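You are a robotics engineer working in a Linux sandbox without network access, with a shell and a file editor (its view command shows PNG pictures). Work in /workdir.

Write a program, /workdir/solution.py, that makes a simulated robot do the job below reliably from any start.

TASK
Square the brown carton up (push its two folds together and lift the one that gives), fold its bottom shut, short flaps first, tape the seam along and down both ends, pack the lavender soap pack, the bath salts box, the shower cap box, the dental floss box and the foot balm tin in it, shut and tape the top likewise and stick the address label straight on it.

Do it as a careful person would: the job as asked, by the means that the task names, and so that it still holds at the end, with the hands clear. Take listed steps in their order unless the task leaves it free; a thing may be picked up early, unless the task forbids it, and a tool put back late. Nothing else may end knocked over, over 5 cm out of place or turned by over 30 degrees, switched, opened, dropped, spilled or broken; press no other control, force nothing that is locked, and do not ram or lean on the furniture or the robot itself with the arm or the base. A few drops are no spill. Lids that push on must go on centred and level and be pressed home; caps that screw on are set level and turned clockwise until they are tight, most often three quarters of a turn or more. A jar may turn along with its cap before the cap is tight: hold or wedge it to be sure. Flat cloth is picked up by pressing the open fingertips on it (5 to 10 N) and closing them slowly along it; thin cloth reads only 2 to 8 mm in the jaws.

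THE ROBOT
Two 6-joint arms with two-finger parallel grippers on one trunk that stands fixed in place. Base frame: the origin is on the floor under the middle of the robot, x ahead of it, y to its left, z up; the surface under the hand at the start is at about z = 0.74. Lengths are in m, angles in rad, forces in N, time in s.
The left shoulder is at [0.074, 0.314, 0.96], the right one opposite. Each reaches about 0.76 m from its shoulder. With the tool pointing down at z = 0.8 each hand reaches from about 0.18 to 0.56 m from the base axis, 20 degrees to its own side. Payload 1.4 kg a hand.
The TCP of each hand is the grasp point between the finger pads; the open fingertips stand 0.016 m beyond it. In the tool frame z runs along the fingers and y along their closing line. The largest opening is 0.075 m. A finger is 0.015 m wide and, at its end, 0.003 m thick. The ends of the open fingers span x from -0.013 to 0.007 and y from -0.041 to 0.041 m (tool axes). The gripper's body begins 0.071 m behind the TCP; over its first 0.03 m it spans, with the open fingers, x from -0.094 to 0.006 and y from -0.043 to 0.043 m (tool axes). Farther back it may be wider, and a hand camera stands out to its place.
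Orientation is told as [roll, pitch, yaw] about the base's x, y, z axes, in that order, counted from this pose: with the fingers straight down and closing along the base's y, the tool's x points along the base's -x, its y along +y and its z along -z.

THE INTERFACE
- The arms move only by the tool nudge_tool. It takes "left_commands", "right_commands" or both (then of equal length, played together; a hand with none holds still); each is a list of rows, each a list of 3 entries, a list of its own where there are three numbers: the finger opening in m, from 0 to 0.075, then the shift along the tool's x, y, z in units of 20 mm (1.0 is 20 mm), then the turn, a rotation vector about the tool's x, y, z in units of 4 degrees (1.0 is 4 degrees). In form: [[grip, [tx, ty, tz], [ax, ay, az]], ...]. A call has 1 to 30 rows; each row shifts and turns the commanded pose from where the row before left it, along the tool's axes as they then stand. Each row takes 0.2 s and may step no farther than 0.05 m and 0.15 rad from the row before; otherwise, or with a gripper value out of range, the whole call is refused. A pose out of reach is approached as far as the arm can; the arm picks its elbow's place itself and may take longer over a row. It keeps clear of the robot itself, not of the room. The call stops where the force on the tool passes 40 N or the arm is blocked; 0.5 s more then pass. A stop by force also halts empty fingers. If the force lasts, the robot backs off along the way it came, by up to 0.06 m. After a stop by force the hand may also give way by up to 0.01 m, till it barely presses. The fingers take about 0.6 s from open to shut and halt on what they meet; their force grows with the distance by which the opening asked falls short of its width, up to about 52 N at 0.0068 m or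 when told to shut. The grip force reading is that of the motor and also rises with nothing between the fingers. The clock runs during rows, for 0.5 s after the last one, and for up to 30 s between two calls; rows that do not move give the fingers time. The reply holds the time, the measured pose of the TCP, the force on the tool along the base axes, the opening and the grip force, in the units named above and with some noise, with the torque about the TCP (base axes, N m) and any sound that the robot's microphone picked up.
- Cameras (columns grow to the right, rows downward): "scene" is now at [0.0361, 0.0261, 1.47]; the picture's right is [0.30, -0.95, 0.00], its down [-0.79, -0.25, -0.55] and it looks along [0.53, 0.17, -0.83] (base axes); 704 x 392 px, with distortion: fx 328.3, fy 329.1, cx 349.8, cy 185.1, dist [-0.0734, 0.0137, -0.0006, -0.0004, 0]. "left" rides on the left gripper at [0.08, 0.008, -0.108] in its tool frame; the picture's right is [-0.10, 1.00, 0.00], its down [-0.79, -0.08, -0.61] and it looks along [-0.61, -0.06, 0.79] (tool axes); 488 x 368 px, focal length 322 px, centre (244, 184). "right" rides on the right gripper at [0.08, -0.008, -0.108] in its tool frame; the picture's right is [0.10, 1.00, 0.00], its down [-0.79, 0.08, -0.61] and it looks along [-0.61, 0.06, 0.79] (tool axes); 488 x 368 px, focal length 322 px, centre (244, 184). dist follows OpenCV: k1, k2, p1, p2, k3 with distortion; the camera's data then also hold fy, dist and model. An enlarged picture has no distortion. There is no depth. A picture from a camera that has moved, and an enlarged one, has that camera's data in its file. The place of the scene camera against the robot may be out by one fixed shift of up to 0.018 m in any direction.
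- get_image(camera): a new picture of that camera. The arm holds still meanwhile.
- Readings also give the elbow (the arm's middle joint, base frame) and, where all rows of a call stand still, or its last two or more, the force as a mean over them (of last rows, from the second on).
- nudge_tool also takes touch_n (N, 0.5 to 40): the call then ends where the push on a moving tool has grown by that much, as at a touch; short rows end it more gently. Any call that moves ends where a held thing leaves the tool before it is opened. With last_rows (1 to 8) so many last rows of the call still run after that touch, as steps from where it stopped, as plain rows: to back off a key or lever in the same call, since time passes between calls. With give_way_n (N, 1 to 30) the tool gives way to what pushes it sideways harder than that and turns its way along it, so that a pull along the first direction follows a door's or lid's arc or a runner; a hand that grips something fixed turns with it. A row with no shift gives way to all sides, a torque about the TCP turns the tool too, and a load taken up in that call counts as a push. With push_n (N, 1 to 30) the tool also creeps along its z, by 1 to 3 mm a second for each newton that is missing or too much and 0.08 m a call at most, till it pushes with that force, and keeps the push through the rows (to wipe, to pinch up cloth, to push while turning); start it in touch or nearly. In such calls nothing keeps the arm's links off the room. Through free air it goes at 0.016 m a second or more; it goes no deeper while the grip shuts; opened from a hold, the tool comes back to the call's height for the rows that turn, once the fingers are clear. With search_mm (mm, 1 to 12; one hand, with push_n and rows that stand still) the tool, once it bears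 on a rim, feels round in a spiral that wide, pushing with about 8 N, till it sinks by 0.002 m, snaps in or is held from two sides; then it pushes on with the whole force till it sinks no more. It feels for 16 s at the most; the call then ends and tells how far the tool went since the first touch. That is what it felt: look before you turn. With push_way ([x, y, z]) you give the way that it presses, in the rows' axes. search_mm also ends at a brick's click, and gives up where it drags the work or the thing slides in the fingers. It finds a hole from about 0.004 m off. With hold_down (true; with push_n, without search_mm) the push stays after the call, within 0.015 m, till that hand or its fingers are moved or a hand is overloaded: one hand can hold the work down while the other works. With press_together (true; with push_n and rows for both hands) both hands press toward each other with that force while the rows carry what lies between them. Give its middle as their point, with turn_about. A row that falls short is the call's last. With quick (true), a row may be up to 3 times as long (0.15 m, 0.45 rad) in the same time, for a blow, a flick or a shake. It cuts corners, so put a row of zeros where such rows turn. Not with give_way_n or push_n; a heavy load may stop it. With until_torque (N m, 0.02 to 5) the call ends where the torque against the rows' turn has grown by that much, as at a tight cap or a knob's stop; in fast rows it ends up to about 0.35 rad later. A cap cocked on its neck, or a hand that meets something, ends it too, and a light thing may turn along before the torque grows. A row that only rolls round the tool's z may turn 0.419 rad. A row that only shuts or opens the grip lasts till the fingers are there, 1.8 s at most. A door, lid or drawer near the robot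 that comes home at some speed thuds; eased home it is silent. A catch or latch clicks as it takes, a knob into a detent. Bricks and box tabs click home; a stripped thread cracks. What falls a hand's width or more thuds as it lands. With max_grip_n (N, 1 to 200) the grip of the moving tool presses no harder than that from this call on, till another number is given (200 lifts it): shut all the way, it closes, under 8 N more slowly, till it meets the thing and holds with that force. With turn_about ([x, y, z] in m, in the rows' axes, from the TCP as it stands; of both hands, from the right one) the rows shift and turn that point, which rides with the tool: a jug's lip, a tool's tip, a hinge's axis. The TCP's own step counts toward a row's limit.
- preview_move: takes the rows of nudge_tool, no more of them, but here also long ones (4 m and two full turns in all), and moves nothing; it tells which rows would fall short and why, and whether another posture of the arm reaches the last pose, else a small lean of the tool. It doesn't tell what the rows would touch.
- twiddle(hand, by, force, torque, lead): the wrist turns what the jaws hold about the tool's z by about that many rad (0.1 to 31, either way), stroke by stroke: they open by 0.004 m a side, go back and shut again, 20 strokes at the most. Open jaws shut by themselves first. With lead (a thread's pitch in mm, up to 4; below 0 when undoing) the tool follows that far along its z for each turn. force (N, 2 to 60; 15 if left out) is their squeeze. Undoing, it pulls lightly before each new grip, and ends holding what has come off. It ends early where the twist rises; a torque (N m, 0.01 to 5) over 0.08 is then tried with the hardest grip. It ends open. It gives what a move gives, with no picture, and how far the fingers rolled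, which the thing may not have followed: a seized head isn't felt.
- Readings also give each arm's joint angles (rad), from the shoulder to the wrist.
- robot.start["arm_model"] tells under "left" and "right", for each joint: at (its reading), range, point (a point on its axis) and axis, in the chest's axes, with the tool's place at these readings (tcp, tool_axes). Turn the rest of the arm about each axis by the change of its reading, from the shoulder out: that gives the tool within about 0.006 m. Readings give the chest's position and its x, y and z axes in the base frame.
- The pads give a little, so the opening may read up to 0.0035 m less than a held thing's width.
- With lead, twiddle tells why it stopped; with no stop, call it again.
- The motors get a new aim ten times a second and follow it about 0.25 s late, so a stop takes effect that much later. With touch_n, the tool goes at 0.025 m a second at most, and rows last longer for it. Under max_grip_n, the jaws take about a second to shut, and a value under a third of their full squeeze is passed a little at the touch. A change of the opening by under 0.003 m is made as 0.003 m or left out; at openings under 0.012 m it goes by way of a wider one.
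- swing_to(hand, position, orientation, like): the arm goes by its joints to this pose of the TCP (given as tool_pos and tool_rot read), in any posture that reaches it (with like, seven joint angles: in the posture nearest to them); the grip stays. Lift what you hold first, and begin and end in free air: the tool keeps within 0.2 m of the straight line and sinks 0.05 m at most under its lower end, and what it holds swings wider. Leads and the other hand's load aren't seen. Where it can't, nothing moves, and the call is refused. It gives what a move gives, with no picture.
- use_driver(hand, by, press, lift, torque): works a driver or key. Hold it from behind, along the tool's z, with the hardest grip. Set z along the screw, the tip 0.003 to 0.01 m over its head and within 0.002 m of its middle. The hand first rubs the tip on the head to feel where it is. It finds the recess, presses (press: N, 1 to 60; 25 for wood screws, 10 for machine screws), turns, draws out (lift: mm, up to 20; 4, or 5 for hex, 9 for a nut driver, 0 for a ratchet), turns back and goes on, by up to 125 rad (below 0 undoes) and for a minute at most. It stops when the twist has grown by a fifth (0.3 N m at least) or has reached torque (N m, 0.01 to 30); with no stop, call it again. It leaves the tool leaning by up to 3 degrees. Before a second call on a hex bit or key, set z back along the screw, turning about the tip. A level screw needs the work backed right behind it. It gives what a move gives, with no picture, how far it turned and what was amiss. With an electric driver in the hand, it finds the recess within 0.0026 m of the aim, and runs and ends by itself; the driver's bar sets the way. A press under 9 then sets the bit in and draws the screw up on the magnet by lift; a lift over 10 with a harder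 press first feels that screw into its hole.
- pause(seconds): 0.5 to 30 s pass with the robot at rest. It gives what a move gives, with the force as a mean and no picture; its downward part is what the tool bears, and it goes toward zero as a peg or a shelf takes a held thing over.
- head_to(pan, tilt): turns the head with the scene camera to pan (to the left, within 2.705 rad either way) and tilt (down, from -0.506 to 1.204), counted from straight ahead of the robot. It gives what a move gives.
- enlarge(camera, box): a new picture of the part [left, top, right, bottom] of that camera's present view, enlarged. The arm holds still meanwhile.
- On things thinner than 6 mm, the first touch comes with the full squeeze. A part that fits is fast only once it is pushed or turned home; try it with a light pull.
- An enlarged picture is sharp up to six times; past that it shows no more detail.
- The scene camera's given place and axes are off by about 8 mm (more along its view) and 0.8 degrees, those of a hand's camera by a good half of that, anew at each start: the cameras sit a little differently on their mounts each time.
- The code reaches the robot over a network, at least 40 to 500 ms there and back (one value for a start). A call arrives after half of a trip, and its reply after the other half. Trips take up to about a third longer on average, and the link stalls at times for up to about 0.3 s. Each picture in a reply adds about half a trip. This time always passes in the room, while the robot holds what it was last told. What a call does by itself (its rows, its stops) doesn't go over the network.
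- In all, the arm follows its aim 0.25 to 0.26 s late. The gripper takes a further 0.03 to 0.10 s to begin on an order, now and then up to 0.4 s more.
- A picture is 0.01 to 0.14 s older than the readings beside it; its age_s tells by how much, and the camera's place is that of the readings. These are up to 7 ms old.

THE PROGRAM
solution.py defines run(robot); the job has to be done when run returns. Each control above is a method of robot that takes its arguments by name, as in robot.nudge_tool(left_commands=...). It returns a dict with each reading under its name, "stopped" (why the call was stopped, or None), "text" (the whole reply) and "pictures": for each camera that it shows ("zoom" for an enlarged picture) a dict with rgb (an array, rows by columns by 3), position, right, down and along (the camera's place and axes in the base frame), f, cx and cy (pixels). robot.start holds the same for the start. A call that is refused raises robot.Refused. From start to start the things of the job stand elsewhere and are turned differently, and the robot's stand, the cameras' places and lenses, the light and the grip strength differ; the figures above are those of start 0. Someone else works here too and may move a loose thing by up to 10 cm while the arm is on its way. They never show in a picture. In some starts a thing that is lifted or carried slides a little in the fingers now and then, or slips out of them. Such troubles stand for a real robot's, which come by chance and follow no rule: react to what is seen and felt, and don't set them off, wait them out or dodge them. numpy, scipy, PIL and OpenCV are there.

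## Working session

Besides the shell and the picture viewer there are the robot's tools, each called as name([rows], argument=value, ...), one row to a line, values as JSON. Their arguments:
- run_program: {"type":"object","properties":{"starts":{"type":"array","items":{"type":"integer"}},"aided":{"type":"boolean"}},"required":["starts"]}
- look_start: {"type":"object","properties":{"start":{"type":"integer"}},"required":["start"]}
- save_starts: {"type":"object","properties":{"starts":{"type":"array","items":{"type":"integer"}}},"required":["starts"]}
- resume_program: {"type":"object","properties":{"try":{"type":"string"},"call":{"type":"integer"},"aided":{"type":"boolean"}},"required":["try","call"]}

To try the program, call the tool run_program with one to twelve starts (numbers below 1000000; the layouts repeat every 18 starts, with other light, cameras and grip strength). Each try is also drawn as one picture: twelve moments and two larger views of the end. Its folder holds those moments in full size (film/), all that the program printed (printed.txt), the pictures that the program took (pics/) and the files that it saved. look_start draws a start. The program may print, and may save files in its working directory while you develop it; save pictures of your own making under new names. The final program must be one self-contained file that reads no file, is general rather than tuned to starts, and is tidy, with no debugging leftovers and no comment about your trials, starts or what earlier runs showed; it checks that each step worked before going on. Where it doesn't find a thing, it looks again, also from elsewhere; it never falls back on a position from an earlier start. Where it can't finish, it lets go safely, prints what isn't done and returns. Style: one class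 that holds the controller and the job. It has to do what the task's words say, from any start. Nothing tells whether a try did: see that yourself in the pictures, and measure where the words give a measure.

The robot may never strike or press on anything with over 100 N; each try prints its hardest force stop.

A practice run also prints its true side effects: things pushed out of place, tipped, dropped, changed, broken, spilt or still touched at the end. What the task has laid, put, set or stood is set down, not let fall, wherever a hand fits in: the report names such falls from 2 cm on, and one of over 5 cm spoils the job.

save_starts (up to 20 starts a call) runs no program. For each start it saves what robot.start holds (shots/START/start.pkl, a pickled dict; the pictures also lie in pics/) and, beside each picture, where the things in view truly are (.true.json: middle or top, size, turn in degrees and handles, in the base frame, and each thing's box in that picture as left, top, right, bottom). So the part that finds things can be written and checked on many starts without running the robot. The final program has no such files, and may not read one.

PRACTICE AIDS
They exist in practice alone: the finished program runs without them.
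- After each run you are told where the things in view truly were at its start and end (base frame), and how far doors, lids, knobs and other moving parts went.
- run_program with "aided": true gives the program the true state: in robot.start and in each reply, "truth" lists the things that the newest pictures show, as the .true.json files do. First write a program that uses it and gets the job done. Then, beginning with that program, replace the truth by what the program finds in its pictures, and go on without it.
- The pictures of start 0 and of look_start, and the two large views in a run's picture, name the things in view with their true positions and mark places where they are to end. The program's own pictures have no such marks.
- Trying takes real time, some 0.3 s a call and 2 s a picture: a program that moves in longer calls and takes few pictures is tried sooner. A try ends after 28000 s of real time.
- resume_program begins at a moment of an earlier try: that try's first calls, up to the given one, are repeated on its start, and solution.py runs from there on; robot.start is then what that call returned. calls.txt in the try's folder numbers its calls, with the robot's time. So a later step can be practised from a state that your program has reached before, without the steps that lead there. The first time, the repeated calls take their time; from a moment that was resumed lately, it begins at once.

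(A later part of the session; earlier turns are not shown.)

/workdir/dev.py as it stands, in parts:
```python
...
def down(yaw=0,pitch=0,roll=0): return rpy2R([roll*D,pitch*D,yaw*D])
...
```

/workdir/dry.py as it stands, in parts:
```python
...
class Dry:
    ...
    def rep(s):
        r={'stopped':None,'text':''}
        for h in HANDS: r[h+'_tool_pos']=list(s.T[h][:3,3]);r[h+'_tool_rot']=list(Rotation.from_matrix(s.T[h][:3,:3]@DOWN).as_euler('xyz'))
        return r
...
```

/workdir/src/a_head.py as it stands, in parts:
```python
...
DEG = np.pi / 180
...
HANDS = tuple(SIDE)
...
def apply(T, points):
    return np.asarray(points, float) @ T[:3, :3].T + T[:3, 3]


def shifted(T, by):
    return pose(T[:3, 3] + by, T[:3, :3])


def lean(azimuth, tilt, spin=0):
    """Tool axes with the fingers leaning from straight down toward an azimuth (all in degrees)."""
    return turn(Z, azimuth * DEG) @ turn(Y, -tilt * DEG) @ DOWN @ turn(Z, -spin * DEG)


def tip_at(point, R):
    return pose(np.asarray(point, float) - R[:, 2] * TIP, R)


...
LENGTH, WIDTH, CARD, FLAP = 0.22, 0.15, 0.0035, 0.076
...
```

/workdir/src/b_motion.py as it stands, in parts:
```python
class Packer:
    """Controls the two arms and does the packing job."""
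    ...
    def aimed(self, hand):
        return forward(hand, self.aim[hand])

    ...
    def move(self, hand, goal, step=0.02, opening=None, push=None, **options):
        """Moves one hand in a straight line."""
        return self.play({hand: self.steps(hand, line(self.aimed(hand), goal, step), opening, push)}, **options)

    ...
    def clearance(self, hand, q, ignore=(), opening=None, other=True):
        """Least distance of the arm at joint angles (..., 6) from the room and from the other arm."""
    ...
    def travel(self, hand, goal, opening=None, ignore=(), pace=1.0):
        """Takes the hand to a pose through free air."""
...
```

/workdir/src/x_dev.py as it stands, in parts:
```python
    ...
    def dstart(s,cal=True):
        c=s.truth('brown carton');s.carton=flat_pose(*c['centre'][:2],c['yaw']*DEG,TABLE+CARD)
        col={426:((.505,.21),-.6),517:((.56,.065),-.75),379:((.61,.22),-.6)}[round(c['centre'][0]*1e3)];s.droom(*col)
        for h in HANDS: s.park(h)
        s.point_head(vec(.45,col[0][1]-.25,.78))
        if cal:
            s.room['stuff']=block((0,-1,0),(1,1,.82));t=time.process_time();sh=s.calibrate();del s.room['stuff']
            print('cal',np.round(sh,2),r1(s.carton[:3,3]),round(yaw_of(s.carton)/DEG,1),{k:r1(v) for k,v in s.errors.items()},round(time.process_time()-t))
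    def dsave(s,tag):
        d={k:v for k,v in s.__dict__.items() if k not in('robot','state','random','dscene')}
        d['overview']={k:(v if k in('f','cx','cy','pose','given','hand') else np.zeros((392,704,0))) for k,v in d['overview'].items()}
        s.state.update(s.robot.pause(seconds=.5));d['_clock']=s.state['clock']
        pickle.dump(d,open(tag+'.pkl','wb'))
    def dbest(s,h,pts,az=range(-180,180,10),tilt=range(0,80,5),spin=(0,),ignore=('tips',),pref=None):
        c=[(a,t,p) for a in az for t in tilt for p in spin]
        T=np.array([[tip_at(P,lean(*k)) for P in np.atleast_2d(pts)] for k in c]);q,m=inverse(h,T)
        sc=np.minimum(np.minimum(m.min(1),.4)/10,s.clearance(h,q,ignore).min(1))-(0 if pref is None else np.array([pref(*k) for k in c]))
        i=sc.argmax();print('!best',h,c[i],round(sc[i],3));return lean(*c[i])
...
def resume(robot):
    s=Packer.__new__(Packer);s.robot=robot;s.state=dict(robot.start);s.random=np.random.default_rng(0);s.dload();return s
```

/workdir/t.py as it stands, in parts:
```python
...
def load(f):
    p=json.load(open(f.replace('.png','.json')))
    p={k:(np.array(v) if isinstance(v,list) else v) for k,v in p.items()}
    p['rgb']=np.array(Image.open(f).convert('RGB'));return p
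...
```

```bash
cd /workdir && cat src/x_dev.py e.py mk.sh dry.py show.sh t.py
```

```text
    # dev helpers
    def truth(s,name):
        for t in s.state.get('truth',[]):
            if t['name']==name: return t
    def angles(s):
        out=[]
        for t in s.state.get('truth',[]):
            if 'now' in t and abs(t['now'])>=.5 and 'back wall' not in t['name']: out.append(''.join(w[0] for w in t['name'].split()[2:]).upper()+'=%g'%t['now'])
            if t['name']=='brown carton': out.append(f"C{r1(t['centre'])}y{t['yaw']:g}t{t['tilt']}".replace(' ',''))
        return ' '.join(sorted(out))
    def dsnap(s,P,w=150):
        pic=s.dscene;d=np.array(P)-pic['position'];z=d@pic['along']
        u=vec(pic['cx']+pic['f']*(d@pic['right'])/z,pic['cy']+pic['f']*(d@pic['down'])/z);h=w*392/704
        u=np.clip(u,[w,h],[704-w,392-h])
        s.state.update(s.robot.enlarge(camera='scene',box=[int(u[0]-w),int(u[1]-h),int(u[0]+w),int(u[1]+h)]))
    def dhead(s,P):
        d=np.array(P)-vec(0.03,0,1.47)
        s.robot.head_to(pan=float(np.arctan2(d[1],d[0])),tilt=float(min(1.2,np.arctan2(-d[2],np.hypot(d[0],d[1])))))
        s.state.update(s.robot.get_image(camera='scene')); s.dscene=s.state['pictures']['scene']
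    def dpic(s,h):
        s.state.update(s.robot.get_image(camera=h));return s.state['pictures'][h]
    def droom(s,col,wall=-.8):
        s.room['column']=block((col[0],col[1],.7),(1.2,.7,2));s.room['wall']=block((-1,-2,0),(2,wall,2))
    def dstart(s,cal=True):
        c=s.truth('brown carton');s.carton=flat_pose(*c['centre'][:2],c['yaw']*DEG,TABLE+CARD)
        col={426:((.505,.21),-.6),517:((.56,.065),-.75),379:((.61,.22),-.6)}[round(c['centre'][0]*1e3)];s.droom(*col)
        for h in HANDS: s.park(h)
        s.point_head(vec(.45,col[0][1]-.25,.78))
        if cal:
            s.room['stuff']=block((0,-1,0),(1,1,.82));t=time.process_time();sh=s.calibrate();del s.room['stuff']
            print('cal',np.round(sh,2),r1(s.carton[:3,3]),round(yaw_of(s.carton)/DEG,1),{k:r1(v) for k,v in s.errors.items()},round(time.process_time()-t))
    def dsave(s,tag):
        d={k:v for k,v in s.__dict__.items() if k not in('robot','state','random','dscene')}
        d['overview']={k:(v if k in('f','cx','cy','pose','given','hand') else np.zeros((392,704,0))) for k,v in d['overview'].items()}
        s.state.update(s.robot.pause(seconds=.5));d['_clock']=s.state['clock']
        pickle.dump(d,open(tag+'.pkl','wb'))
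    def dbest(s,h,pts,az=range(-180,180,10),tilt=range(0,80,5),spin=(0,),ignore=('tips',),pref=None):
        c=[(a,t,p) for a in az for t in tilt for p in spin]
        T=np.array([[tip_at(P,lean(*k)) for P in np.atleast_2d(pts)] for k in c]);q,m=inverse(h,T)
        sc=np.minimum(np.minimum(m.min(1),.4)/10,s.clearance(h,q,ignore).min(1))-(0 if pref is None else np.array([pref(*k) for k in c]))
        i=sc.argmax();print('!best',h,c[i],round(sc[i],3));return lean(*c[i])
    def dload(s):
        import base64
        s.__dict__.update(pickle.loads(base64.b64decode(STATE)))
    def rep(s,t,P=None,w=.2,C=None):
        C=s.carton if C is None else C
        if w: s.scene_picture(apply(C,(.07,0,.03) if P is None else P),w)
        print(t,*[f"{h[0]}{r1(apply(inv(C),s.tip(h)))}F{r1(s.force(h)@C[:3,:3],1)}".replace(' ','') for h in HANDS],s.angles(),s.state['stopped'][:60] if s.state.get('stopped') else '')

import pickle,json,time
np.set_printoptions(precision=4,suppress=True,linewidth=170)
def camT(h):
    s=SIDE[h]
    return pose(vec(.08,.008*s,-.108), np.column_stack([unit([-.10*s,.995,0]),unit([-.7886,-.079*s,-.61]),unit([-.607,-.061*s,.7923])]))
def r1(a,k=1e3): return [int(round(float(x)*k)) for x in np.ravel(a)]
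def resume(robot):
    s=Packer.__new__(Packer);s.robot=robot;s.state=dict(robot.start);s.random=np.random.default_rng(0);s.dload();return s
def run(robot):
    s=resume(robot);s.opening={h:0 for h in HANDS}
    C=shifted(s.carton,-Z*CARD);P=lambda *a:apply(C,a);u,v=C[:3,0],C[:3,1]
    RL=s.dbest('left',P(0,.0,.0),spin=(0,-45,-90),tilt=range(0,50,5));RR=lean(22,55,90)
    print('!',s.clearance('right',inverse('right',tip_at(P(.14,-.15,.004),RR))[0],('tips',)))
    s.travel('left',tip_at(P(0,.0,.035),RL),opening=0)
    s.travel('right',tip_at(P(.145,-.15,.03),RR),opening=0)
    s.move('left',tip_at(P(0,.0,.011),RL),step=.005);s.move('left',s.aimed('left'),push=-Z*18)
    s.move('right',tip_at(P(.145,-.15,.007),RR),step=.005);s.rep('hover',C=C,w=0)
    s.move('right',tip_at(P(.14,-.122,.007),RR),step=.004);s.rep('in',C=C,w=0)
    for vv,z,f in ((-.118,.012,6),(-.108,.018,6),(-.095,.02,5),(-.08,.018,4)):
        s.move('right',tip_at(P(.135,vv,z),RR),step=.004,push=v*f);s.rep(vv,C=C)
    s.move('right',tip_at(P(.135,-.08,.005),RR),step=.004);s.move('right',s.aimed('right'),push=-Z*14);s.rep('pin',C=C)
    s.move('left',tip_at(P(0,0,.06),RL));s.rep('free',C=C);s.dsave('pin')
#!/bin/bash
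# mk.sh e.py [run tag]  : with run+tag embeds that saved state and prints the call to resume from
cd /workdir; cat src/[a-w]_*.py src/x_dev.py "$1" > solution.py
if [ -n "$2" ]; then python3 - "$2" "$3" <<'PY'
import sys,glob,base64,pickle,re
d=glob.glob('/workdir/runs/'+sys.argv[1]+'*')[0];f=glob.glob(d+'/**/'+sys.argv[2]+'.pkl',recursive=True)[0];b=open(f,'rb').read()
open('/workdir/solution.py','a').write('\nSTATE=%r\n'%base64.b64encode(b))
c=pickle.loads(b)['_clock'];print(d,c,[l.strip()[:70] for l in open(d+'/calls.txt') if 'pause' in l and any(abs(float(x)-c)<.8 for x in re.findall(r'\d+\.\d+',l))])
PY
fi
python3 -m py_compile solution.py
"dry run of solution.py on a perfect, contact-free robot"
import sys,pickle,numpy as np,runpy,os,io,contextlib
os.chdir('/tmp');g=runpy.run_path('/workdir/solution.py');globals().update({k:v for k,v in g.items() if not k.startswith('__')})
class Dry:
    def __init__(s):
        s.start=pickle.load(open('/workdir/shots/%s/start.pkl'%(sys.argv[1] if len(sys.argv)>1 else 1),'rb'));s.pics=s.start['pictures']
        s.T={h:pose(s.start[h+'_tool_pos'],Rotation.from_euler('xyz',s.start[h+'_tool_rot']).as_matrix()@DOWN) for h in HANDS}
        if 'STATE' in g:
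            import base64;d=pickle.loads(base64.b64decode(STATE));s.T=dict(d['command'])
            for h in HANDS:s.start[h+'_grip_width']=d['opening'][h]
        s.n=0;s.start.update(s.rep())
    def rep(s):
        r={'stopped':None,'text':''}
        for h in HANDS: r[h+'_tool_pos']=list(s.T[h][:3,3]);r[h+'_tool_rot']=list(Rotation.from_matrix(s.T[h][:3,:3]@DOWN).as_euler('xyz'))
        return r
    def nudge_tool(s,**k):
        s.n+=1;r={}
        for h in HANDS:
            for gq,t,a in k.get(h+'_commands',[]): s.T[h]=s.T[h]@pose(np.array(t)*.02,from_rotvec(np.array(a)*4*DEG));r[h+'_grip_width']=gq
        return {**s.rep(),**r}
    def pause(s,**k): return s.rep()
    head_to=pause
    def get_image(s,camera): return {'pictures':s.pics}
    def enlarge(s,camera,box): return {'pictures':{'zoom':s.pics[camera]}}
d=Dry();out=io.StringIO()
try:
    with contextlib.redirect_stdout(out): g['run'](d)
    print('dry ok',d.n,'calls',[l for l in out.getvalue().split('\n') if l.startswith('!')][:12])
except Exception:
    import traceback;print(out.getvalue()[-300:]);print(''.join(traceback.format_exc().split('\n  File')[2:])[-900:])
#!/bin/bash
# show.sh cols scale [glob] [run]
cd /workdir; d=${4:-$(ls -d runs/* | sort -V | tail -1)}; echo $d
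python3 mont.py v/a.png $1 $2 $(ls $d/pics/${3:-*}.png | grep -v '/000_' | sort -V)
import glob
exec(''.join(open(f).read() for f in sorted(glob.glob('/workdir/src/[a-x]_*.py'))))
from PIL import Image
def load(f):
    p=json.load(open(f.replace('.png','.json')))
    p={k:(np.array(v) if isinstance(v,list) else v) for k,v in p.items()}
    p['rgb']=np.array(Image.open(f).convert('RGB'));return p
class Fake:
    def __init__(s,i): s.start=pickle.load(open(f'/workdir/shots/{i}/start.pkl','rb'))
def lastfile(n,run='*'): return sorted(glob.glob(f'/workdir/runs/{run}*/**/{n}',recursive=True))[-1]
```

```bash
cd /workdir && cat > e.py <<'E'
def run(robot):
    s=resume(robot);s.opening={h:0 for h in HANDS}
    C=shifted(s.carton,-Z*CARD);P=lambda *a:apply(C,a);u,v=C[:3,0],C[:3,1]
    RL=s.dbest('left',P(0,.0,.0),spin=(0,-45,-90),tilt=range(0,50,5))
    RR=s.dbest('right',[P(.145,-.15,.006),P(.135,-.08,.004)],az=range(-10,25,5),tilt=(50,55),spin=(-90,-80,80,90))
    s.travel('left',tip_at(P(0,.0,.035),RL),opening=0)
    s.travel('right',tip_at(P(.145,-.15,.03),RR),opening=0)
    s.move('left',tip_at(P(0,.0,.011),RL),step=.005);s.move('left',s.aimed('left'),push=-Z*18)
    s.move('right',tip_at(P(.145,-.15,.006),RR),step=.005);s.rep('hover',C=C,w=0)
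    s.move('right',tip_at(P(.14,-.122,.006),RR),step=.004);s.rep('in',C=C,w=0)
    for vv,z,f in ((-.118,.012,6),(-.108,.018,6),(-.095,.02,5),(-.08,.018,4)):
        s.move('right',tip_at(P(.135,vv,z),RR),step=.004,push=v*f);s.rep(vv,C=C)
    s.move('right',tip_at(P(.135,-.08,.005),RR),step=.004);s.move('right',s.aimed('right'),push=-Z*14);s.rep('pin',C=C)
    s.move('left',tip_at(P(0,0,.06),RL));s.rep('free',C=C);s.dsave('pin')
E
./mk.sh e.py 021 cal && python3 dry.py
```

```text
/workdir/runs/021_start1 73.5 ['33 73.5 s pause']
dry ok 13 calls ['!best left (-40, 35, 0) 0.033', '!best right (15, 50, -80) 0.02']
```

resume_program(try="021_start1", call=33, aided=true)

```text
start 1: the program ran to its end; ended at 107 s after 20 calls; force stops 2, the hardest at 45 N; side effects: none; picture: runs/025_start1/film.png
truly, at the start (base frame, m): brown carton middle [0.517, -0.131, 0.742], turned -85.0 degrees; lavender soap pack middle [0.289, 0.158, 0.754], turned -56.0 degrees; brown carton inside top [0.473, -0.135, 0.818], turned -85.0 degrees; bath salts box middle [0.363, 0.059, 0.759], turned -101.0 degrees; shower cap box middle [0.474, 0.295, 0.751], turned 76.0 degrees; dental floss box middle [0.406, 0.175, 0.75], turned 119.0 degrees; foot balm tin middle [0.486, 0.14, 0.752], turned 167.0 degrees; address label middle [0.692, -0.28, 0.815], turned -90.0 degrees; brown carton left bottom flap middle [0.429, -0.103, 0.748], turned to 0.0 degrees (shut 90.0, open 0.0); brown carton right bottom flap middle [0.448, -0.323, 0.744], turned to -0.0 degrees (shut 90.0, open 0.0); brown carton front bottom flap middle [0.428, -0.139, 0.742], turned to 0.0 degrees (shut 90.0, open 0.0); brown carton back bottom flap middle [0.441, -0.288, 0.751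], turned to 0.0 degrees (shut 90.0, open 0.0); brown carton left wall middle [0.514, -0.096, 0.748], turned to 2.0 degrees (shut 90.0, open 0.0); blue tape gun middle [0.556, -0.496, 0.769], turned 14.0 degrees; brown carton left top flap middle [0.599, -0.089, 0.748], turned to 0.0 degrees (shut 90.0, open 0.0); brown carton back wall middle [0.53, -0.281, 0.751], turned to 178.0 degrees (shut 90.0, open 0.0)
truly, at the end (base frame, m): brown carton middle [0.527, -0.129, 0.742], turned -86.0 degrees; lavender soap pack middle [0.289, 0.158, 0.754], turned -56.0 degrees; brown carton inside top [0.483, -0.132, 0.818], turned -86.0 degrees; bath salts box middle [0.363, 0.059, 0.759], turned -101.0 degrees; shower cap box middle [0.474, 0.295, 0.751], turned 76.0 degrees; dental floss box middle [0.406, 0.175, 0.75], turned 119.0 degrees; foot balm tin middle [0.486, 0.14, 0.752], turned 167.0 degrees; address label middle [0.694, -0.281, 0.815], turned -89.0 degrees; brown carton back bottom flap middle [0.45, -0.285, 0.751], turned to -0.5 degrees (shut 90.0, open 0.0); brown carton left wall middle [0.524, -0.094, 0.748], turned to 2.0 degrees (shut 90.0, open 0.0); brown carton right bottom flap middle [0.457, -0.32, 0.745], turned to 0.3 degrees (shut 90.0, open 0.0); brown carton left bottom flap middle [0.44, -0.1, 0.748], turned to 0.0 degrees (shut 90.0, open 0.0); brown carton front bottom flap middle [0.439, -0.136, 0.742], turned to 0.0 degrees (shut 90.0, open 0.0); brown carton left top flap middle [0.609, -0.087, 0.748], turned to -0.2 degrees (shut 90.0, open 0.0); brown carton front top flap middle [0.616, -0.122, 0.742], turned to 0.6 degrees (shut 90.0, open 0.0); brown carton back wall middle [0.539, -0.278, 0.751], turned to 178.0 degrees (shut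 90.0, open 0.0)
truly, parts that move: brown carton left bottom flap turns from 90 (shut) to 0 (open) degrees: 0 at the start, 0 to 0 on the way, 0 at the end; brown carton right bottom flap turns from 90 (shut) to 0 (open) degrees: -0 at the start, -0.1 to 0.3 on the way, 0.3 at the end; brown carton front bottom flap turns from 90 (shut) to 0 (open) degrees: 0 at the start, 0 to 0 on the way, 0 at the end; brown carton back bottom flap turns from 90 (shut) to 0 (open) degrees: 0 at the start, -3.5 to 0.6 on the way, -0.5 at the end; brown carton left wall turns from 90 (shut) to 0 (open) degrees: 2 at the start, 2 to 2 on the way, 2 at the end; brown carton left top flap turns from 90 (shut) to 0 (open) degrees: 0 at the start, -0.2 to 0 on the way, -0.2 at the end; brown carton back wall turns from 90 (shut) to 0 (open) degrees: 178 at the start, 178 to 178 on the way, 178 at the end; brown carton front top flap turns from 90 (shut) to 0 (open) degrees: 0 at the start, 0 to 0.6 on the way, 0.6 at the end
!best left (-40, 35, 0) 0.033
!best right (15, 50, -80) 0.02
hover l[-2,-6,5]F[-3,-2,19] r[145,-149,4]F[0,0,3] LW=2 
in l[-2,-6,5]F[-3,-2,19] r[139,-126,1]F[1,-2,-1] LW=2 
-0.118 l[-2,-5,4]F[-3,-1,19] r[141,-120,7]F[2,-7,-4] BBF=-3.5 C[518,-131,742]y-84t0 LW=2 
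-0.108 l[-2,-5,4]F[-3,-2,19] r[141,-120,5]F[3,-10,-7] BBF=-1.7 C[518,-131,742]y-84t0 LW=2 
-0.095 l[-2,-5,4]F[-2,-2,18] r[141,-120,2]F[3,-17,3] BBF=0.6 C[518,-131,742]y-84t0 LW=2 
-0.08 l[4,2,13]F[-1,-1,0] r[139,-121,3]F[1,-2,4] BBF=-1 C[526,-130,742]y-85t0 FTF=0.6 LW=2 
pin l[3,2,13]F[1,0,0] r[138,-121,-4]F[1,-5,19] BBF=-0.5 C[527,-129,742]y-86t0 FTF=0.6 LW=2 
free l[-2,-1,52]F[0,-1,-2] r[138,-121,-4]F[2,-6,21] BBF=-0.5 C[527,-129,742]y-86t0 FTF=0.6 LW=2
```

```bash
cd /workdir && cat > e.py <<'E'
def run(robot):
    s=resume(robot);s.opening={h:0 for h in HANDS}
    C=shifted(s.carton,-Z*CARD);P=lambda *a:apply(C,a);u,v=C[:3,0],C[:3,1]
    RL=lean(-40,35,0);RR=lean(15,50,-80)
    s.travel('left',tip_at(P(0,.0,.035),RL),opening=0)
    s.travel('right',tip_at(P(.145,-.15,.03),RR),opening=0)
    s.move('left',tip_at(P(0,.0,.011),RL),step=.005);s.move('left',s.aimed('left'),push=-Z*18)
    s.move('right',tip_at(P(.145,-.15,.007),RR),step=.005);s.rep('hover',C=C,w=0)
    s.move('right',tip_at(P(.14,-.120,.007),RR),step=.004,push=v*2);s.rep('in',C=C,w=0)
    for vv,z,f,g in ((-.12,.010,2,3),(-.118,.013,2,4),(-.112,.014,3,4),(-.10,.014,4,4),(-.09,.014,4,4),(-.08,.014,4,4)):
        s.move('right',tip_at(P(.135,vv,z),RR),step=.004,push=v*f+Z*g);s.rep(vv,C=C)
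    s.move('right',tip_at(P(.135,-.08,.005),RR),step=.004);s.move('right',s.aimed('right'),push=-Z*14);s.rep('pin',C=C)
    s.move('left',tip_at(P(0,0,.06),RL));s.rep('free',C=C);s.dsave('pin')
E
./mk.sh e.py 021 cal && python3 dry.py
```

```text
/workdir/runs/021_start1 73.5 ['33 73.5 s pause']
dry ok 15 calls []
```

resume_program(try="021_start1", call=33, aided=true)

```text
start 1: the program ran to its end; ended at 110 s after 24 calls; force stops 0; side effects: pc carton back bottom is still touched; picture: runs/026_start1/film.png
truly, at the start (base frame, m): brown carton middle [0.517, -0.131, 0.742], turned -85.0 degrees; lavender soap pack middle [0.289, 0.158, 0.754], turned -56.0 degrees; brown carton inside top [0.473, -0.135, 0.818], turned -85.0 degrees; bath salts box middle [0.363, 0.059, 0.759], turned -101.0 degrees; shower cap box middle [0.474, 0.295, 0.751], turned 76.0 degrees; dental floss box middle [0.406, 0.175, 0.75], turned 119.0 degrees; foot balm tin middle [0.486, 0.14, 0.752], turned 167.0 degrees; address label middle [0.692, -0.28, 0.815], turned -90.0 degrees; brown carton left bottom flap middle [0.429, -0.103, 0.748], turned to 0.0 degrees (shut 90.0, open 0.0); brown carton right bottom flap middle [0.448, -0.323, 0.744], turned to -0.0 degrees (shut 90.0, open 0.0); brown carton front bottom flap middle [0.428, -0.139, 0.742], turned to 0.0 degrees (shut 90.0, open 0.0); brown carton back bottom flap middle [0.441, -0.288, 0.751], turned to 0.0 degrees (shut 90.0, open 0.0); brown carton left wall middle [0.514, -0.096, 0.748], turned to 2.0 degrees (shut 90.0, open 0.0); blue tape gun middle [0.556, -0.496, 0.769], turned 14.0 degrees; brown carton left top flap middle [0.599, -0.089, 0.748], turned to 0.0 degrees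 (shut 90.0, open 0.0); brown carton back wall middle [0.53, -0.281, 0.751], turned to 178.0 degrees (shut 90.0, open 0.0)
truly, at the end (base frame, m): brown carton middle [0.518, -0.13, 0.746], turned -84.0 degrees; lavender soap pack middle [0.289, 0.158, 0.754], turned -56.0 degrees; brown carton inside top [0.474, -0.137, 0.822], turned -84.0 degrees; bath salts box middle [0.363, 0.059, 0.759], turned -101.0 degrees; shower cap box middle [0.474, 0.295, 0.751], turned 76.0 degrees; dental floss box middle [0.406, 0.175, 0.75], turned 119.0 degrees; foot balm tin middle [0.486, 0.14, 0.752], turned 167.0 degrees; address label middle [0.692, -0.28, 0.815], turned -90.0 degrees; brown carton back bottom flap middle [0.445, -0.288, 0.749], turned to 0.4 degrees (shut 90.0, open 0.0); brown carton right bottom flap middle [0.452, -0.323, 0.742], turned to -0.0 degrees (shut 90.0, open 0.0); brown carton left wall middle [0.515, -0.095, 0.753], turned to 2.0 degrees (shut 90.0, open 0.0); brown carton back wall middle [0.533, -0.28, 0.749], turned to 178.0 degrees (shut 90.0, open 0.0); brown carton left bottom flap middle [0.43, -0.104, 0.753], turned to 0.0 degrees (shut 90.0, open 0.0); brown carton front bottom flap middle [0.43, -0.139, 0.746], turned to 0.0 degrees (shut 90.0, open 0.0); brown carton left top flap middle [0.599, -0.087, 0.753], turned to 0.0 degrees (shut 90.0, open 0.0); brown carton front top flap middle [0.607, -0.121, 0.746], turned to 0.0 degrees (shut 90.0, open 0.0)
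truly, parts that move: brown carton left bottom flap turns from 90 (shut) to 0 (open) degrees: 0 at the start, 0 to 0 on the way, 0 at the end; brown carton right bottom flap turns from 90 (shut) to 0 (open) degrees: -0 at the start, -0.1 to -0 on the way, -0 at the end; brown carton front bottom flap turns from 90 (shut) to 0 (open) degrees: 0 at the start, 0 to 0 on the way, 0 at the end; brown carton back bottom flap turns from 90 (shut) to 0 (open) degrees: 0 at the start, 0 to 0.6 on the way, 0.4 at the end; brown carton left wall turns from 90 (shut) to 0 (open) degrees: 2 at the start, 2 to 2 on the way, 2 at the end; brown carton left top flap turns from 90 (shut) to 0 (open) degrees: 0 at the start, 0 to 0 on the way, 0 at the end; brown carton back wall turns from 90 (shut) to 0 (open) degrees: 178 at the start, 178 to 178 on the way, 178 at the end; brown carton front top flap turns from 90 (shut) to 0 (open) degrees: 0 at the start, 0 to 0 on the way, 0 at the end
hover l[-2,-6,5]F[-2,-2,20] r[144,-150,6]F[1,-1,4] LW=2 
in l[-3,-5,4]F[-2,-1,18] r[146,-121,11]F[4,-12,6] BBF=0.6 LW=2 
-0.12 l[-3,-5,4]F[-3,-3,19] r[136,-108,27]F[1,-1,-3] BBF=0.5 C[518,-130,742]y-84t0 LW=2 
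-0.118 l[-3,-5,4]F[-3,-2,19] r[140,-93,40]F[0,-1,-4] BBF=0.5 C[518,-130,742]y-84t0 LW=2 
-0.112 l[-3,-5,4]F[-2,-2,19] r[142,-82,47]F[0,-1,-2] BBF=0.5 C[518,-130,742]y-84t0 LW=2 
-0.1 l[-3,-5,4]F[-3,-2,19] r[143,-65,54]F[0,-3,3] BBF=0.5 C[518,-130,742]y-84t0 LW=2 
-0.09 l[-3,-5,4]F[-3,-2,19] r[142,-54,54]F[1,-1,3] BBF=0.5 C[518,-130,742]y-84t0 LW=2 
-0.08 l[-3,-5,4]F[-2,-2,20] r[141,-44,55]F[0,-2,2] BBF=0.5 C[518,-130,742]y-84t0 LW=2 
pin l[-3,-5,4]F[-2,-2,19] r[135,-77,6]F[2,3,12] BBF=0.5 C[518,-130,742]y-84t0 LW=2 
free l[-1,-2,53]F[-4,-3,-2] r[136,-77,6]F[0,2,12] C[518,-130,746]y-84t2 LW=2
```

```bash
cd /workdir && cat > e.py <<'E'
def run(robot):
    s=resume(robot);s.opening={h:0 for h in HANDS}
    C=shifted(s.carton,-Z*CARD);P=lambda *a:apply(C,a);u,v=C[:3,0],C[:3,1]
    RL=lean(-60,45,0);RR=lambda t:lean(10,t,-85)
    s.travel('left',tip_at(P(-.0,.0,.035),RL),opening=0)
    s.travel('right',tip_at(P(.15,-.15,.03),RR(0)),opening=0)
    print('!',s.clearance('right',s.aim['right'],('tips',)))
    s.move('left',tip_at(P(0,.0,.011),RL),step=.005);s.move('left',s.aimed('left'),push=-Z*18)
    s.move('right',tip_at(P(.15,-.15,.003),RR(0)),step=.005);s.rep('hover',C=C,w=0)
    s.move('right',tip_at(P(.15,-.129,.003),RR(0)),step=.004);s.move('right',s.aimed('right'),push=v*8);s.rep('in',C=C,w=0)
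    for a,t in ((8,0),(16,5),(24,15),(28,35),(28,48)):
        e=P(.15,-.05-.0765*np.cos(a*DEG),.0105+.0765*np.sin(a*DEG));R=RR(t)
        s.move('right',tip_at(e+R[:,2]*.008-v*.003,R),step=.004,push=v*7+Z*a*.15);s.rep((a,t),C=C,w=.15 if t in(15,48) else 0)
    s.move('right',tip_at(P(.145,-.085,.012),R),step=.004,push=v*3+Z*2);s.rep('deep',C=C,w=0)
    s.move('right',tip_at(P(.145,-.082,.005),R),step=.004,push=-Z*10+v*5);s.rep('pin',C=C)
    s.move('left',tip_at(P(0,0,.06),RL));s.rep('free',C=C);s.dsave('pin')
E
./mk.sh e.py 021 cal && python3 dry.py
```

```text
/workdir/runs/021_start1 73.5 ['33 73.5 s pause']
dry ok 15 calls ['! 0.06900000000000008']
```

resume_program(try="021_start1", call=33, aided=true)

```text
start 1: the program ran to its end; ended at 109 s after 20 calls; force stops 1, the hardest at 51 N; side effects: pc carton right bottom is still touched; picture: runs/027_start1/film.png
truly, at the start (base frame, m): brown carton middle [0.517, -0.131, 0.742], turned -85.0 degrees; lavender soap pack middle [0.289, 0.158, 0.754], turned -56.0 degrees; brown carton inside top [0.473, -0.135, 0.818], turned -85.0 degrees; bath salts box middle [0.363, 0.059, 0.759], turned -101.0 degrees; shower cap box middle [0.474, 0.295, 0.751], turned 76.0 degrees; dental floss box middle [0.406, 0.175, 0.75], turned 119.0 degrees; foot balm tin middle [0.486, 0.14, 0.752], turned 167.0 degrees; address label middle [0.692, -0.28, 0.815], turned -90.0 degrees; brown carton left bottom flap middle [0.429, -0.103, 0.748], turned to 0.0 degrees (shut 90.0, open 0.0); brown carton right bottom flap middle [0.448, -0.323, 0.744], turned to -0.0 degrees (shut 90.0, open 0.0); brown carton front bottom flap middle [0.428, -0.139, 0.742], turned to 0.0 degrees (shut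 90.0, open 0.0); brown carton back bottom flap middle [0.441, -0.288, 0.751], turned to 0.0 degrees (shut 90.0, open 0.0); brown carton left wall middle [0.514, -0.096, 0.748], turned to 2.0 degrees (shut 90.0, open 0.0); blue tape gun middle [0.556, -0.496, 0.769], turned 14.0 degrees; brown carton left top flap middle [0.599, -0.089, 0.748], turned to 0.0 degrees (shut 90.0, open 0.0); brown carton back wall middle [0.53, -0.281, 0.751], turned to 178.0 degrees (shut 90.0, open 0.0)
truly, at the end (base frame, m): brown carton middle [0.519, -0.131, 0.742], turned -84.0 degrees; lavender soap pack middle [0.289, 0.158, 0.754], turned -56.0 degrees; brown carton inside top [0.474, -0.135, 0.818], turned -84.0 degrees; bath salts box middle [0.363, 0.059, 0.759], turned -101.0 degrees; shower cap box middle [0.474, 0.295, 0.751], turned 76.0 degrees; dental floss box middle [0.406, 0.175, 0.75], turned 119.0 degrees; foot balm tin middle [0.486, 0.14, 0.752], turned 167.0 degrees; address label middle [0.693, -0.28, 0.815], turned -90.0 degrees; brown carton back bottom flap middle [0.447, -0.289, 0.762], turned to -16.5 degrees (shut 90.0, open 0.0); brown carton left wall middle [0.515, -0.096, 0.748], turned to 2.0 degrees (shut 90.0, open 0.0); brown carton right bottom flap middle [0.453, -0.323, 0.744], turned to -0.1 degrees (shut 90.0, open 0.0); brown carton left bottom flap middle [0.431, -0.104, 0.748], turned to 0.0 degrees (shut 90.0, open 0.0); brown carton front bottom flap middle [0.43, -0.14, 0.742], turned to 0.1 degrees (shut 90.0, open 0.0); brown carton left top flap middle [0.6, -0.087, 0.748], turned to 0.0 degrees (shut 90.0, open 0.0); brown carton front top flap middle [0.607, -0.122, 0.742], turned to 0.0 degrees (shut 90.0, open 0.0); brown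 carton back wall middle [0.534, -0.28, 0.751], turned to 178.0 degrees (shut 90.0, open 0.0)
truly, parts that move: brown carton left bottom flap turns from 90 (shut) to 0 (open) degrees: 0 at the start, 0 to 0 on the way, 0 at the end; brown carton right bottom flap turns from 90 (shut) to 0 (open) degrees: -0 at the start, -0.1 to -0 on the way, -0.1 at the end; brown carton front bottom flap turns from 90 (shut) to 0 (open) degrees: 0 at the start, 0 to 0.1 on the way, 0.1 at the end; brown carton back bottom flap turns from 90 (shut) to 0 (open) degrees: 0 at the start, -48.8 to 0.3 on the way, -16.5 at the end; brown carton left wall turns from 90 (shut) to 0 (open) degrees: 2 at the start, 2 to 2 on the way, 2 at the end; brown carton left top flap turns from 90 (shut) to 0 (open) degrees: 0 at the start, 0 to 0 on the way, 0 at the end; brown carton back wall turns from 90 (shut) to 0 (open) degrees: 178 at the start, 178 to 178 on the way, 178 at the end; brown carton front top flap turns from 90 (shut) to 0 (open) degrees: 0 at the start, 0 to 0 on the way, 0 at the end
! 0.06900000000000008
hover l[-4,-5,5]F[-2,-1,20] r[150,-151,2]F[1,0,1] LW=2 
in l[-4,-4,4]F[-2,-2,20] r[152,-124,3]F[1,-12,2] LW=2 
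(8, 0) l[-4,-4,4]F[-3,-1,20] r[152,-123,10]F[0,-7,-3] BBF=-4.3 LW=2 
(16, 5) l[-4,-4,4]F[-2,-2,20] r[152,-121,21]F[0,-3,-4] BBF=-12.8 LW=2 
(24, 15) l[-4,-4,4]F[-1,0,20] r[151,-115,37]F[1,0,-6] BBF=-25.2 C[519,-131,742]y-84t0 LW=2 
(28, 35) l[-4,-4,4]F[-2,-1,19] r[151,-107,47]F[1,-2,-2] BBF=-34.2 C[519,-131,742]y-84t0 LW=2 
(28, 48) l[-4,-3,4]F[-4,-1,21] r[151,-94,61]F[-1,-2,2] BBF=-48.8 C[519,-131,742]y-84t0 LW=2 
deep l[-4,-3,4]F[-2,-1,20] r[146,-106,4]F[1,-21,14] BBF=-15.7 C[519,-131,742]y-84t0 LW=2 
pin l[3,2,14]F[0,-1,1] r[145,-108,4]F[1,-1,0] BBF=-16.5 C[519,-131,742]y-84t0 LW=2 
free l[-7,-7,45]F[-3,-3,-2] r[146,-108,3]F[1,-2,1] BBF=-16.5 C[519,-131,742]y-84t0 LW=2
```

```bash
cd /workdir
cat > e.py <<'E'
def run(robot):
    s=resume(robot);s.opening={h:0 for h in HANDS}
    C=shifted(s.carton,-Z*CARD);P=lambda *a:apply(C,a);u,v=C[:3,0],C[:3,1]
    RL=lean(-60,45,0);RR=lambda t:lean(10,t,-85)
    s.travel('left',tip_at(P(-.0,.0,.035),RL),opening=0)
    s.travel('right',tip_at(P(.17,-.15,.03),RR(0)),opening=0)
    s.move('left',tip_at(P(0,.0,.011),RL),step=.005);s.move('left',s.aimed('left'),push=-Z*18)
    s.move('right',tip_at(P(.17,-.15,.003),RR(0)),step=.005)
    s.move('right',tip_at(P(.17,-.129,.003),RR(0)),step=.004);s.move('right',s.aimed('right'),push=v*7)
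    for a,t,f in ((8,0,7),(16,5,6),(24,15,4),(28,35,2),(28,48,1)):
        e=P(.17,-.05-.0765*np.cos(a*DEG),.0105+.0765*np.sin(a*DEG));R=RR(t)
        s.move('right',tip_at(e+R[:,2]*.008-v*.003,R),step=.004,push=v*f+Z*1)
    s.rep('up',C=C,w=0)
    s.move('right',tip_at(P(.17,-.085,.02),R),step=.004);s.rep('deep',C=C,w=0)
    s.move('right',tip_at(P(.17,-.085,.007),R),step=.004);s.rep('down',C=C,w=0)
    s.move('right',s.aimed('right'),push=-Z*16);s.rep('pin',C=C)
    s.move('left',tip_at(P(0,0,.06),RL));s.rep('free',C=C,w=0)
    RL=s.dbest('left',[P(-.13,-.03,.003),P(.11,-.03,.22)],az=range(-100,-60,10),tilt=range(0,30,5),spin=(-90,0,90))
    s.travel('left',tip_at(P(-.135,-.03,.03),RL));s.move('left',tip_at(P(-.135,-.03,.002),RL),step=.005)
    s.move('left',tip_at(P(-.115,-.03,.002),RL),step=.005);s.move('left',s.aimed('left'),push=u*8);s.rep('fold',C=C,w=0);s.dsave('pin')
    for a in (5,10,20,30):
        e=P(.11-.225*np.cos(a*DEG),-.03,.22*np.sin(a*DEG)-.003)
        s.move('left',tip_at(e,RL),step=.004,push=u*8+Z*2);s.rep(a,C=C,w=.2 if a in(10,30) else 0)
E
./mk.sh e.py 021 cal && python3 dry.py
```

```text
/workdir/runs/021_start1 73.5 ['33 73.5 s pause']
[-98,-93,-119]F[-1,0,0] r[171,-109,46]F[-1,0,0]  
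deep l[-98,-93,-119]F[-1,0,0] r[170,-82,19]F[-1,0,0]  
down l[-98,-93,-119]F[-1,0,0] r[170,-82,6]F[-1,0,0]  
pin l[-98,-93,-119]F[-1,0,0] r[160,-165,-62]F[-1,0,0]  
free l[5,-2,69]F[-1,0,0] r[160,-165,-62]F[-1,0,0]  
!best left (-70, 25, -90) -0.099

 "/workdir/solution.py", line 717, in run
    s.travel('left',tip_at(P(-.135,-.03,.03),RL));s.move('left',tip_at(P(-.135,-.03,.002),RL),step=.005)
    ~~~~~~~~^^^^^^^^^^^^^^^^^^^^^^^^^^^^^^^^^^^^^ "/workdir/solution.py", line 487, in travel
    raise Trouble(f'the {hand} hand cannot reach that far')
<run_path>.Trouble: the left hand cannot reach that far
```

resume_program(try="021_start1", call=33, aided=true)

```text
start 1: the program crashed; ended at 108 s after 17 calls; force stops 0; side effects: pc carton back bottom is still touched; picture: runs/028_start1/film.png
truly, at the start (base frame, m): brown carton middle [0.517, -0.131, 0.742], turned -85.0 degrees; lavender soap pack middle [0.289, 0.158, 0.754], turned -56.0 degrees; brown carton inside top [0.473, -0.135, 0.818], turned -85.0 degrees; bath salts box middle [0.363, 0.059, 0.759], turned -101.0 degrees; shower cap box middle [0.474, 0.295, 0.751], turned 76.0 degrees; dental floss box middle [0.406, 0.175, 0.75], turned 119.0 degrees; foot balm tin middle [0.486, 0.14, 0.752], turned 167.0 degrees; address label middle [0.692, -0.28, 0.815], turned -90.0 degrees; brown carton left bottom flap middle [0.429, -0.103, 0.748], turned to 0.0 degrees (shut 90.0, open 0.0); brown carton right bottom flap middle [0.448, -0.323, 0.744], turned to -0.0 degrees (shut 90.0, open 0.0); brown carton front bottom flap middle [0.428, -0.139, 0.742], turned to 0.0 degrees (shut 90.0, open 0.0); brown carton back bottom flap middle [0.441, -0.288, 0.751], turned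 to 0.0 degrees (shut 90.0, open 0.0); brown carton left wall middle [0.514, -0.096, 0.748], turned to 2.0 degrees (shut 90.0, open 0.0); blue tape gun middle [0.556, -0.496, 0.769], turned 14.0 degrees; brown carton left top flap middle [0.599, -0.089, 0.748], turned to 0.0 degrees (shut 90.0, open 0.0); brown carton back wall middle [0.53, -0.281, 0.751], turned to 178.0 degrees (shut 90.0, open 0.0)
truly, at the end (base frame, m): brown carton middle [0.518, -0.131, 0.746], turned -84.0 degrees; lavender soap pack middle [0.289, 0.158, 0.754], turned -56.0 degrees; brown carton inside top [0.474, -0.138, 0.822], turned -84.0 degrees; bath salts box middle [0.363, 0.059, 0.759], turned -101.0 degrees; shower cap box middle [0.474, 0.295, 0.751], turned 76.0 degrees; dental floss box middle [0.406, 0.175, 0.75], turned 119.0 degrees; foot balm tin middle [0.486, 0.14, 0.752], turned 167.0 degrees; address label middle [0.692, -0.28, 0.815], turned -90.0 degrees; brown carton back bottom flap middle [0.445, -0.289, 0.749], turned to 0.5 degrees (shut 90.0, open 0.0); brown carton right bottom flap middle [0.453, -0.324, 0.742], turned to -0.0 degrees (shut 90.0, open 0.0); brown carton left wall middle [0.515, -0.096, 0.753], turned to 2.0 degrees (shut 90.0, open 0.0); brown carton left bottom flap middle [0.43, -0.105, 0.753], turned to 0.0 degrees (shut 90.0, open 0.0); brown carton front bottom flap middle [0.43, -0.14, 0.746], turned to 0.0 degrees (shut 90.0, open 0.0); brown carton back wall middle [0.534, -0.28, 0.749], turned to 178.0 degrees (shut 90.0, open 0.0); brown carton left top flap middle [0.599, -0.087, 0.753], turned to 0.0 degrees (shut 90.0, open 0.0); brown carton back top flap middle [0.622, -0.271, 0.75], turned to -1.3 degrees (shut 90.0, open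 0.0)
truly, parts that move: brown carton left bottom flap turns from 90 (shut) to 0 (open) degrees: 0 at the start, 0 to 0 on the way, 0 at the end; brown carton right bottom flap turns from 90 (shut) to 0 (open) degrees: -0 at the start, -0.1 to -0 on the way, -0 at the end; brown carton front bottom flap turns from 90 (shut) to 0 (open) degrees: 0 at the start, 0 to 0 on the way, 0 at the end; brown carton back bottom flap turns from 90 (shut) to 0 (open) degrees: 0 at the start, -11.2 to 0.6 on the way, 0.5 at the end; brown carton left wall turns from 90 (shut) to 0 (open) degrees: 2 at the start, 2 to 2 on the way, 2 at the end; brown carton left top flap turns from 90 (shut) to 0 (open) degrees: 0 at the start, 0 to 0 on the way, 0 at the end; brown carton back wall turns from 90 (shut) to 0 (open) degrees: 178 at the start, 178 to 178 on the way, 178 at the end; brown carton front top flap turns from 90 (shut) to 0 (open) degrees: 0 at the start, 0 to 0 on the way, 0 at the end
up l[-4,-4,5]F[-4,-1,20] r[171,-107,48]F[-2,0,5] LW=2 
deep l[-4,-4,5]F[-3,-2,21] r[169,-86,19]F[0,-2,3] LW=2 
down l[-4,-4,5]F[-3,-2,20] r[169,-82,12]F[0,-2,4] BBF=0.5 LW=2 
pin l[-4,-3,4]F[-2,0,19] r[169,-88,5]F[3,-4,19] BBF=0.6 C[518,-131,742]y-84t0 LW=2 
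free l[-1,-2,54]F[2,2,-2] r[169,-88,4]F[2,-1,16] BBF=0.5 C[518,-131,746]y-84t2 LW=2 
!best left (-70, 25, -90) -0.099
Traceback (most recent call last):
  File "solution.py", line 717, in run
    s.travel('left',tip_at(P(-.135,-.03,.03),RL));s.move('left',tip_at(P(-.135,-.03,.002),RL),step=.005)
    ~~~~~~~~^^^^^^^^^^^^^^^^^^^^^^^^^^^^^^^^^^^^^
  File "solution.py", line 487, in travel
    raise Trouble(f'the {hand} hand cannot reach that far')
<run_path>.Trouble: the left hand cannot reach that far
```

```bash
cd /workdir && cat > e.py <<'E'
def run(robot):
    s=Packer(robot);s.dstart();s.dsave('cal')
    C=shifted(s.carton,-Z*CARD);P=lambda *a:apply(C,a);u,v=C[:3,0],C[:3,1]
    RR=lean(40,35,0);RL=lambda t:lean(-10,t,-90)
    s.travel('right',tip_at(P(.19,-.01,.035),RR),opening=0)
    s.travel('left',tip_at(P(.13,-.15,.03),RL(15)),opening=0)
    print('!',s.clearance('left',s.aim['left'],('tips',)))
    s.move('right',tip_at(P(.19,-.01,.008),RR),step=.005);s.move('right',s.aimed('right'),push=-Z*18)
    s.move('left',tip_at(P(.13,-.145,.003),RL(15)),step=.005)
    s.move('left',tip_at(P(.13,-.127,.003),RL(15)),step=.004);s.move('left',s.aimed('left'),push=v*9);s.rep('in',C=C,w=0)
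    for a,t,f in ((8,15,9),(16,20,8),(22,30,6),(25,45,3)):
        e=P(.13,-.05-.0765*np.cos(a*DEG),.0105+.0765*np.sin(a*DEG));R=RL(t)
        s.move('left',tip_at(e+R[:,2]*.008-v*.003,R),step=.004,push=v*f+Z*1);s.rep(a,C=C,w=0)
    s.move('left',tip_at(P(.11,-.09,.022),R),step=.004);s.rep('deep',C=C,w=0)
    s.move('left',tip_at(P(.065,-.085,.02),R),step=.004);s.move('left',tip_at(P(.065,-.085,.007),R),step=.004)
    print('!',s.clearance('left',s.aim['left'],('tips',)))
    s.move('left',s.aimed('left'),push=-Z*16);s.rep('pin',C=C)
    s.move('right',tip_at(P(.19,0,.05),RR));s.rep('free',C=C,w=0)
    RR=s.dbest('right',[P(.28,-.03,.003),P(.11,-.03,.15)],az=(88,),tilt=range(10,30,5),spin=(-90,0,90))
    s.travel('right',tip_at(P(.285,-.03,.03),RR));s.move('right',tip_at(P(.285,-.03,.002),RR),step=.005)
    s.move('right',tip_at(P(.264,-.03,.002),RR),step=.005);s.move('right',s.aimed('right'),push=-u*9);s.rep('fold',C=C,w=0);s.dsave('pin')
    for a in (8,15,25,35):
        e=P(.112+.15*np.cos(a*DEG),-.03,.15*np.sin(a*DEG)-.002)
        s.move('right',tip_at(e,RR),step=.004,push=-u*9+Z*2);s.rep(a,C=C,w=.2 if a in(15,35) else 0)
E
./mk.sh e.py && python3 dry.py 7
```

```text
 "/workdir/solution.py", line 700, in run
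    s=Packer(robot);s.dstart();s.dsave('cal')
                    ~~~~~~~~^^ "/workdir/solution.py", line 666, in dstart
    c=s.truth('brown carton');s.carton=flat_pose(*c['centre'][:2],c['yaw']*DEG,TABLE+CARD)
                                                  ~^^^^^^^^^^
TypeError: 'NoneType' object is not subscriptable
```

```bash
cd /workdir && cp e.py e2.py && cat > e.py <<'E'
def run(robot):
    s=Packer(robot);s.dstart();s.dsave('cal')
E
./mk.sh e.py; python3 - <<'E'
import json,glob
print(glob.glob('/workdir/shots/7/pics/*'))
t=json.load(open(glob.glob('/workdir/shots/7/pics/*scene.true.json')[0]));print(str(t)[:600])
E
```

```text
['/workdir/shots/7/pics/000_scene.png', '/workdir/shots/7/pics/000_left.json', '/workdir/shots/7/pics/000_left.png', '/workdir/shots/7/pics/000_scene.json', '/workdir/shots/7/pics/000_scene.true.json', '/workdir/shots/7/pics/000_right.true.json', '/workdir/shots/7/pics/000_right.png', '/workdir/shots/7/pics/000_left.true.json', '/workdir/shots/7/pics/000_right.json']
{'time_s': 0.0, 'things': [{'name': 'brown carton', 'centre': [0.426, 0.039, 0.742], 'size': [0.22, 0.101, 0.004], 'yaw': -92.0, 'tilt': 0, 'foot_top_z': [0.74, 0.743]}, {'name': 'lavender soap pack', 'centre': [0.353, 0.226, 0.754], 'size': [0.075, 0.05, 0.028], 'yaw': 92.0, 'tilt': 0, 'foot_top_z': [0.74, 0.768], 'box': [331, 158, 362, 186]}, {'name': 'brown carton inside', 'top': [0.381, 0.041, 0.818], 'size': [0.208, 0.138], 'yaw': -92.0}, {'name': 'bath salts box', 'centre': [0.33, 0.336, 0.759], 'size': [0.07, 0.045, 0.038], 'yaw': 92.0, 'tilt': 0, 'foot_top_z': [0.74, 0.778], 'box': [29
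```

run_program(starts=[7], aided=true)

```text
start 7: the program ran to its end; ended at 61 s after 32 calls; force stops 0; side effects: none; picture: runs/029_start7/film.png
truly, at the start (base frame, m): brown carton middle [0.426, 0.039, 0.742], turned -92.0 degrees; lavender soap pack middle [0.353, 0.226, 0.754], turned 92.0 degrees; brown carton inside top [0.381, 0.041, 0.818], turned -92.0 degrees; bath salts box middle [0.33, 0.336, 0.759], turned 92.0 degrees; shower cap box middle [0.433, 0.288, 0.751], turned -112.0 degrees; dental floss box middle [0.385, 0.445, 0.75], turned 28.0 degrees; foot balm tin middle [0.248, 0.269, 0.752], turned 164.0 degrees; address label middle [0.635, -0.202, 0.815], turned -69.0 degrees; blue tape gun middle [0.433, -0.408, 0.769], turned -7.0 degrees; brown carton left bottom flap middle [0.342, 0.078, 0.748], turned to 0.0 degrees (shut 90.0, open 0.0); brown carton right bottom flap middle [0.333, -0.142, 0.744], turned to -0.0 degrees (shut 90.0, open 0.0); brown carton left wall middle [0.427, 0.074, 0.748], turned to 2.0 degrees (shut 90.0, open 0.0); brown carton front bottom flap middle [0.337, 0.043, 0.742], turned to 0.0 degrees (shut 90.0, open 0.0); brown carton right wall middle [0.418, -0.146, 0.744], turned to 2.0 degrees (shut 90.0, open 0.0); brown carton back bottom flap middle [0.331, -0.107, 0.751], turned to 0.0 degrees (shut 90.0, open 0.0); brown carton back wall middle [0.419, -0.111, 0.751], turned to 178.0 degrees (shut 90.0, open 0.0)
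truly, at the end (base frame, m): brown carton middle [0.426, 0.039, 0.742], turned -92.0 degrees; lavender soap pack middle [0.353, 0.226, 0.754], turned 92.0 degrees; brown carton inside top [0.381, 0.041, 0.818], turned -92.0 degrees; bath salts box middle [0.33, 0.336, 0.759], turned 92.0 degrees; shower cap box middle [0.433, 0.288, 0.751], turned -112.0 degrees; dental floss box middle [0.385, 0.445, 0.75], turned 28.0 degrees; foot balm tin middle [0.248, 0.269, 0.752], turned 164.0 degrees; address label middle [0.635, -0.202, 0.815], turned -69.0 degrees; wall lamp plug middle [0.498, 0.612, 1.122], turned -90.0 degrees; blue tape gun middle [0.433, -0.408, 0.769], turned -7.0 degrees; brown carton right bottom flap middle [0.333, -0.142, 0.744], turned to -0.0 degrees (shut 90.0, open 0.0); brown carton back bottom flap middle [0.331, -0.107, 0.751], turned to 0.0 degrees (shut 90.0, open 0.0); brown carton right wall middle [0.418, -0.146, 0.744], turned to 2.0 degrees (shut 90.0, open 0.0); wall lamp cord middle [0.495, 0.546, 1.343]; brown carton back wall middle [0.419, -0.111, 0.751], turned to 178.0 degrees (shut 90.0, open 0.0); brown carton left bottom flap middle [0.342, 0.078, 0.748], turned to 0.0 degrees (shut 90.0, open 0.0)
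truly, parts that move: brown carton left bottom flap turns from 90 (shut) to 0 (open) degrees: 0 at the start, 0 to 0 on the way, 0 at the end; brown carton right bottom flap turns from 90 (shut) to 0 (open) degrees: -0 at the start, -0 to -0 on the way, -0 at the end; brown carton left wall turns from 90 (shut) to 0 (open) degrees: 2 at the start, 2 to 2 on the way, 2 at the end; brown carton front bottom flap turns from 90 (shut) to 0 (open) degrees: 0 at the start, 0 to 0 on the way, 0 at the end; brown carton right wall turns from 90 (shut) to 0 (open) degrees: 2 at the start, 2 to 2 on the way, 2 at the end; brown carton back bottom flap turns from 90 (shut) to 0 (open) degrees: 0 at the start, 0 to 0 on the way, 0 at the end; brown carton back wall turns from 90 (shut) to 0 (open) degrees: 178 at the start, 178 to 178 on the way, 178 at the end; brown carton back top flap turns from 90 (shut) to 0 (open) degrees: 0 at the start, 0 to 0 on the way, 0 at the end
cal [1.   0.98 1.03 0.9  1.   1.01 0.99 1.   1.02 0.96 1.02 1.02 1.24] [420, 40, 743] -92.5 {'scene': [-12, -3, -4, -5, -3, -5], 'left': [-10, 11, 2, 24, -11, -23, 3, 1, -4, -5, -1, 0], 'right': [-2, 1, 9, 14, -17, -41, -2, 1, -5, -1, -4, -7]} 3
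```

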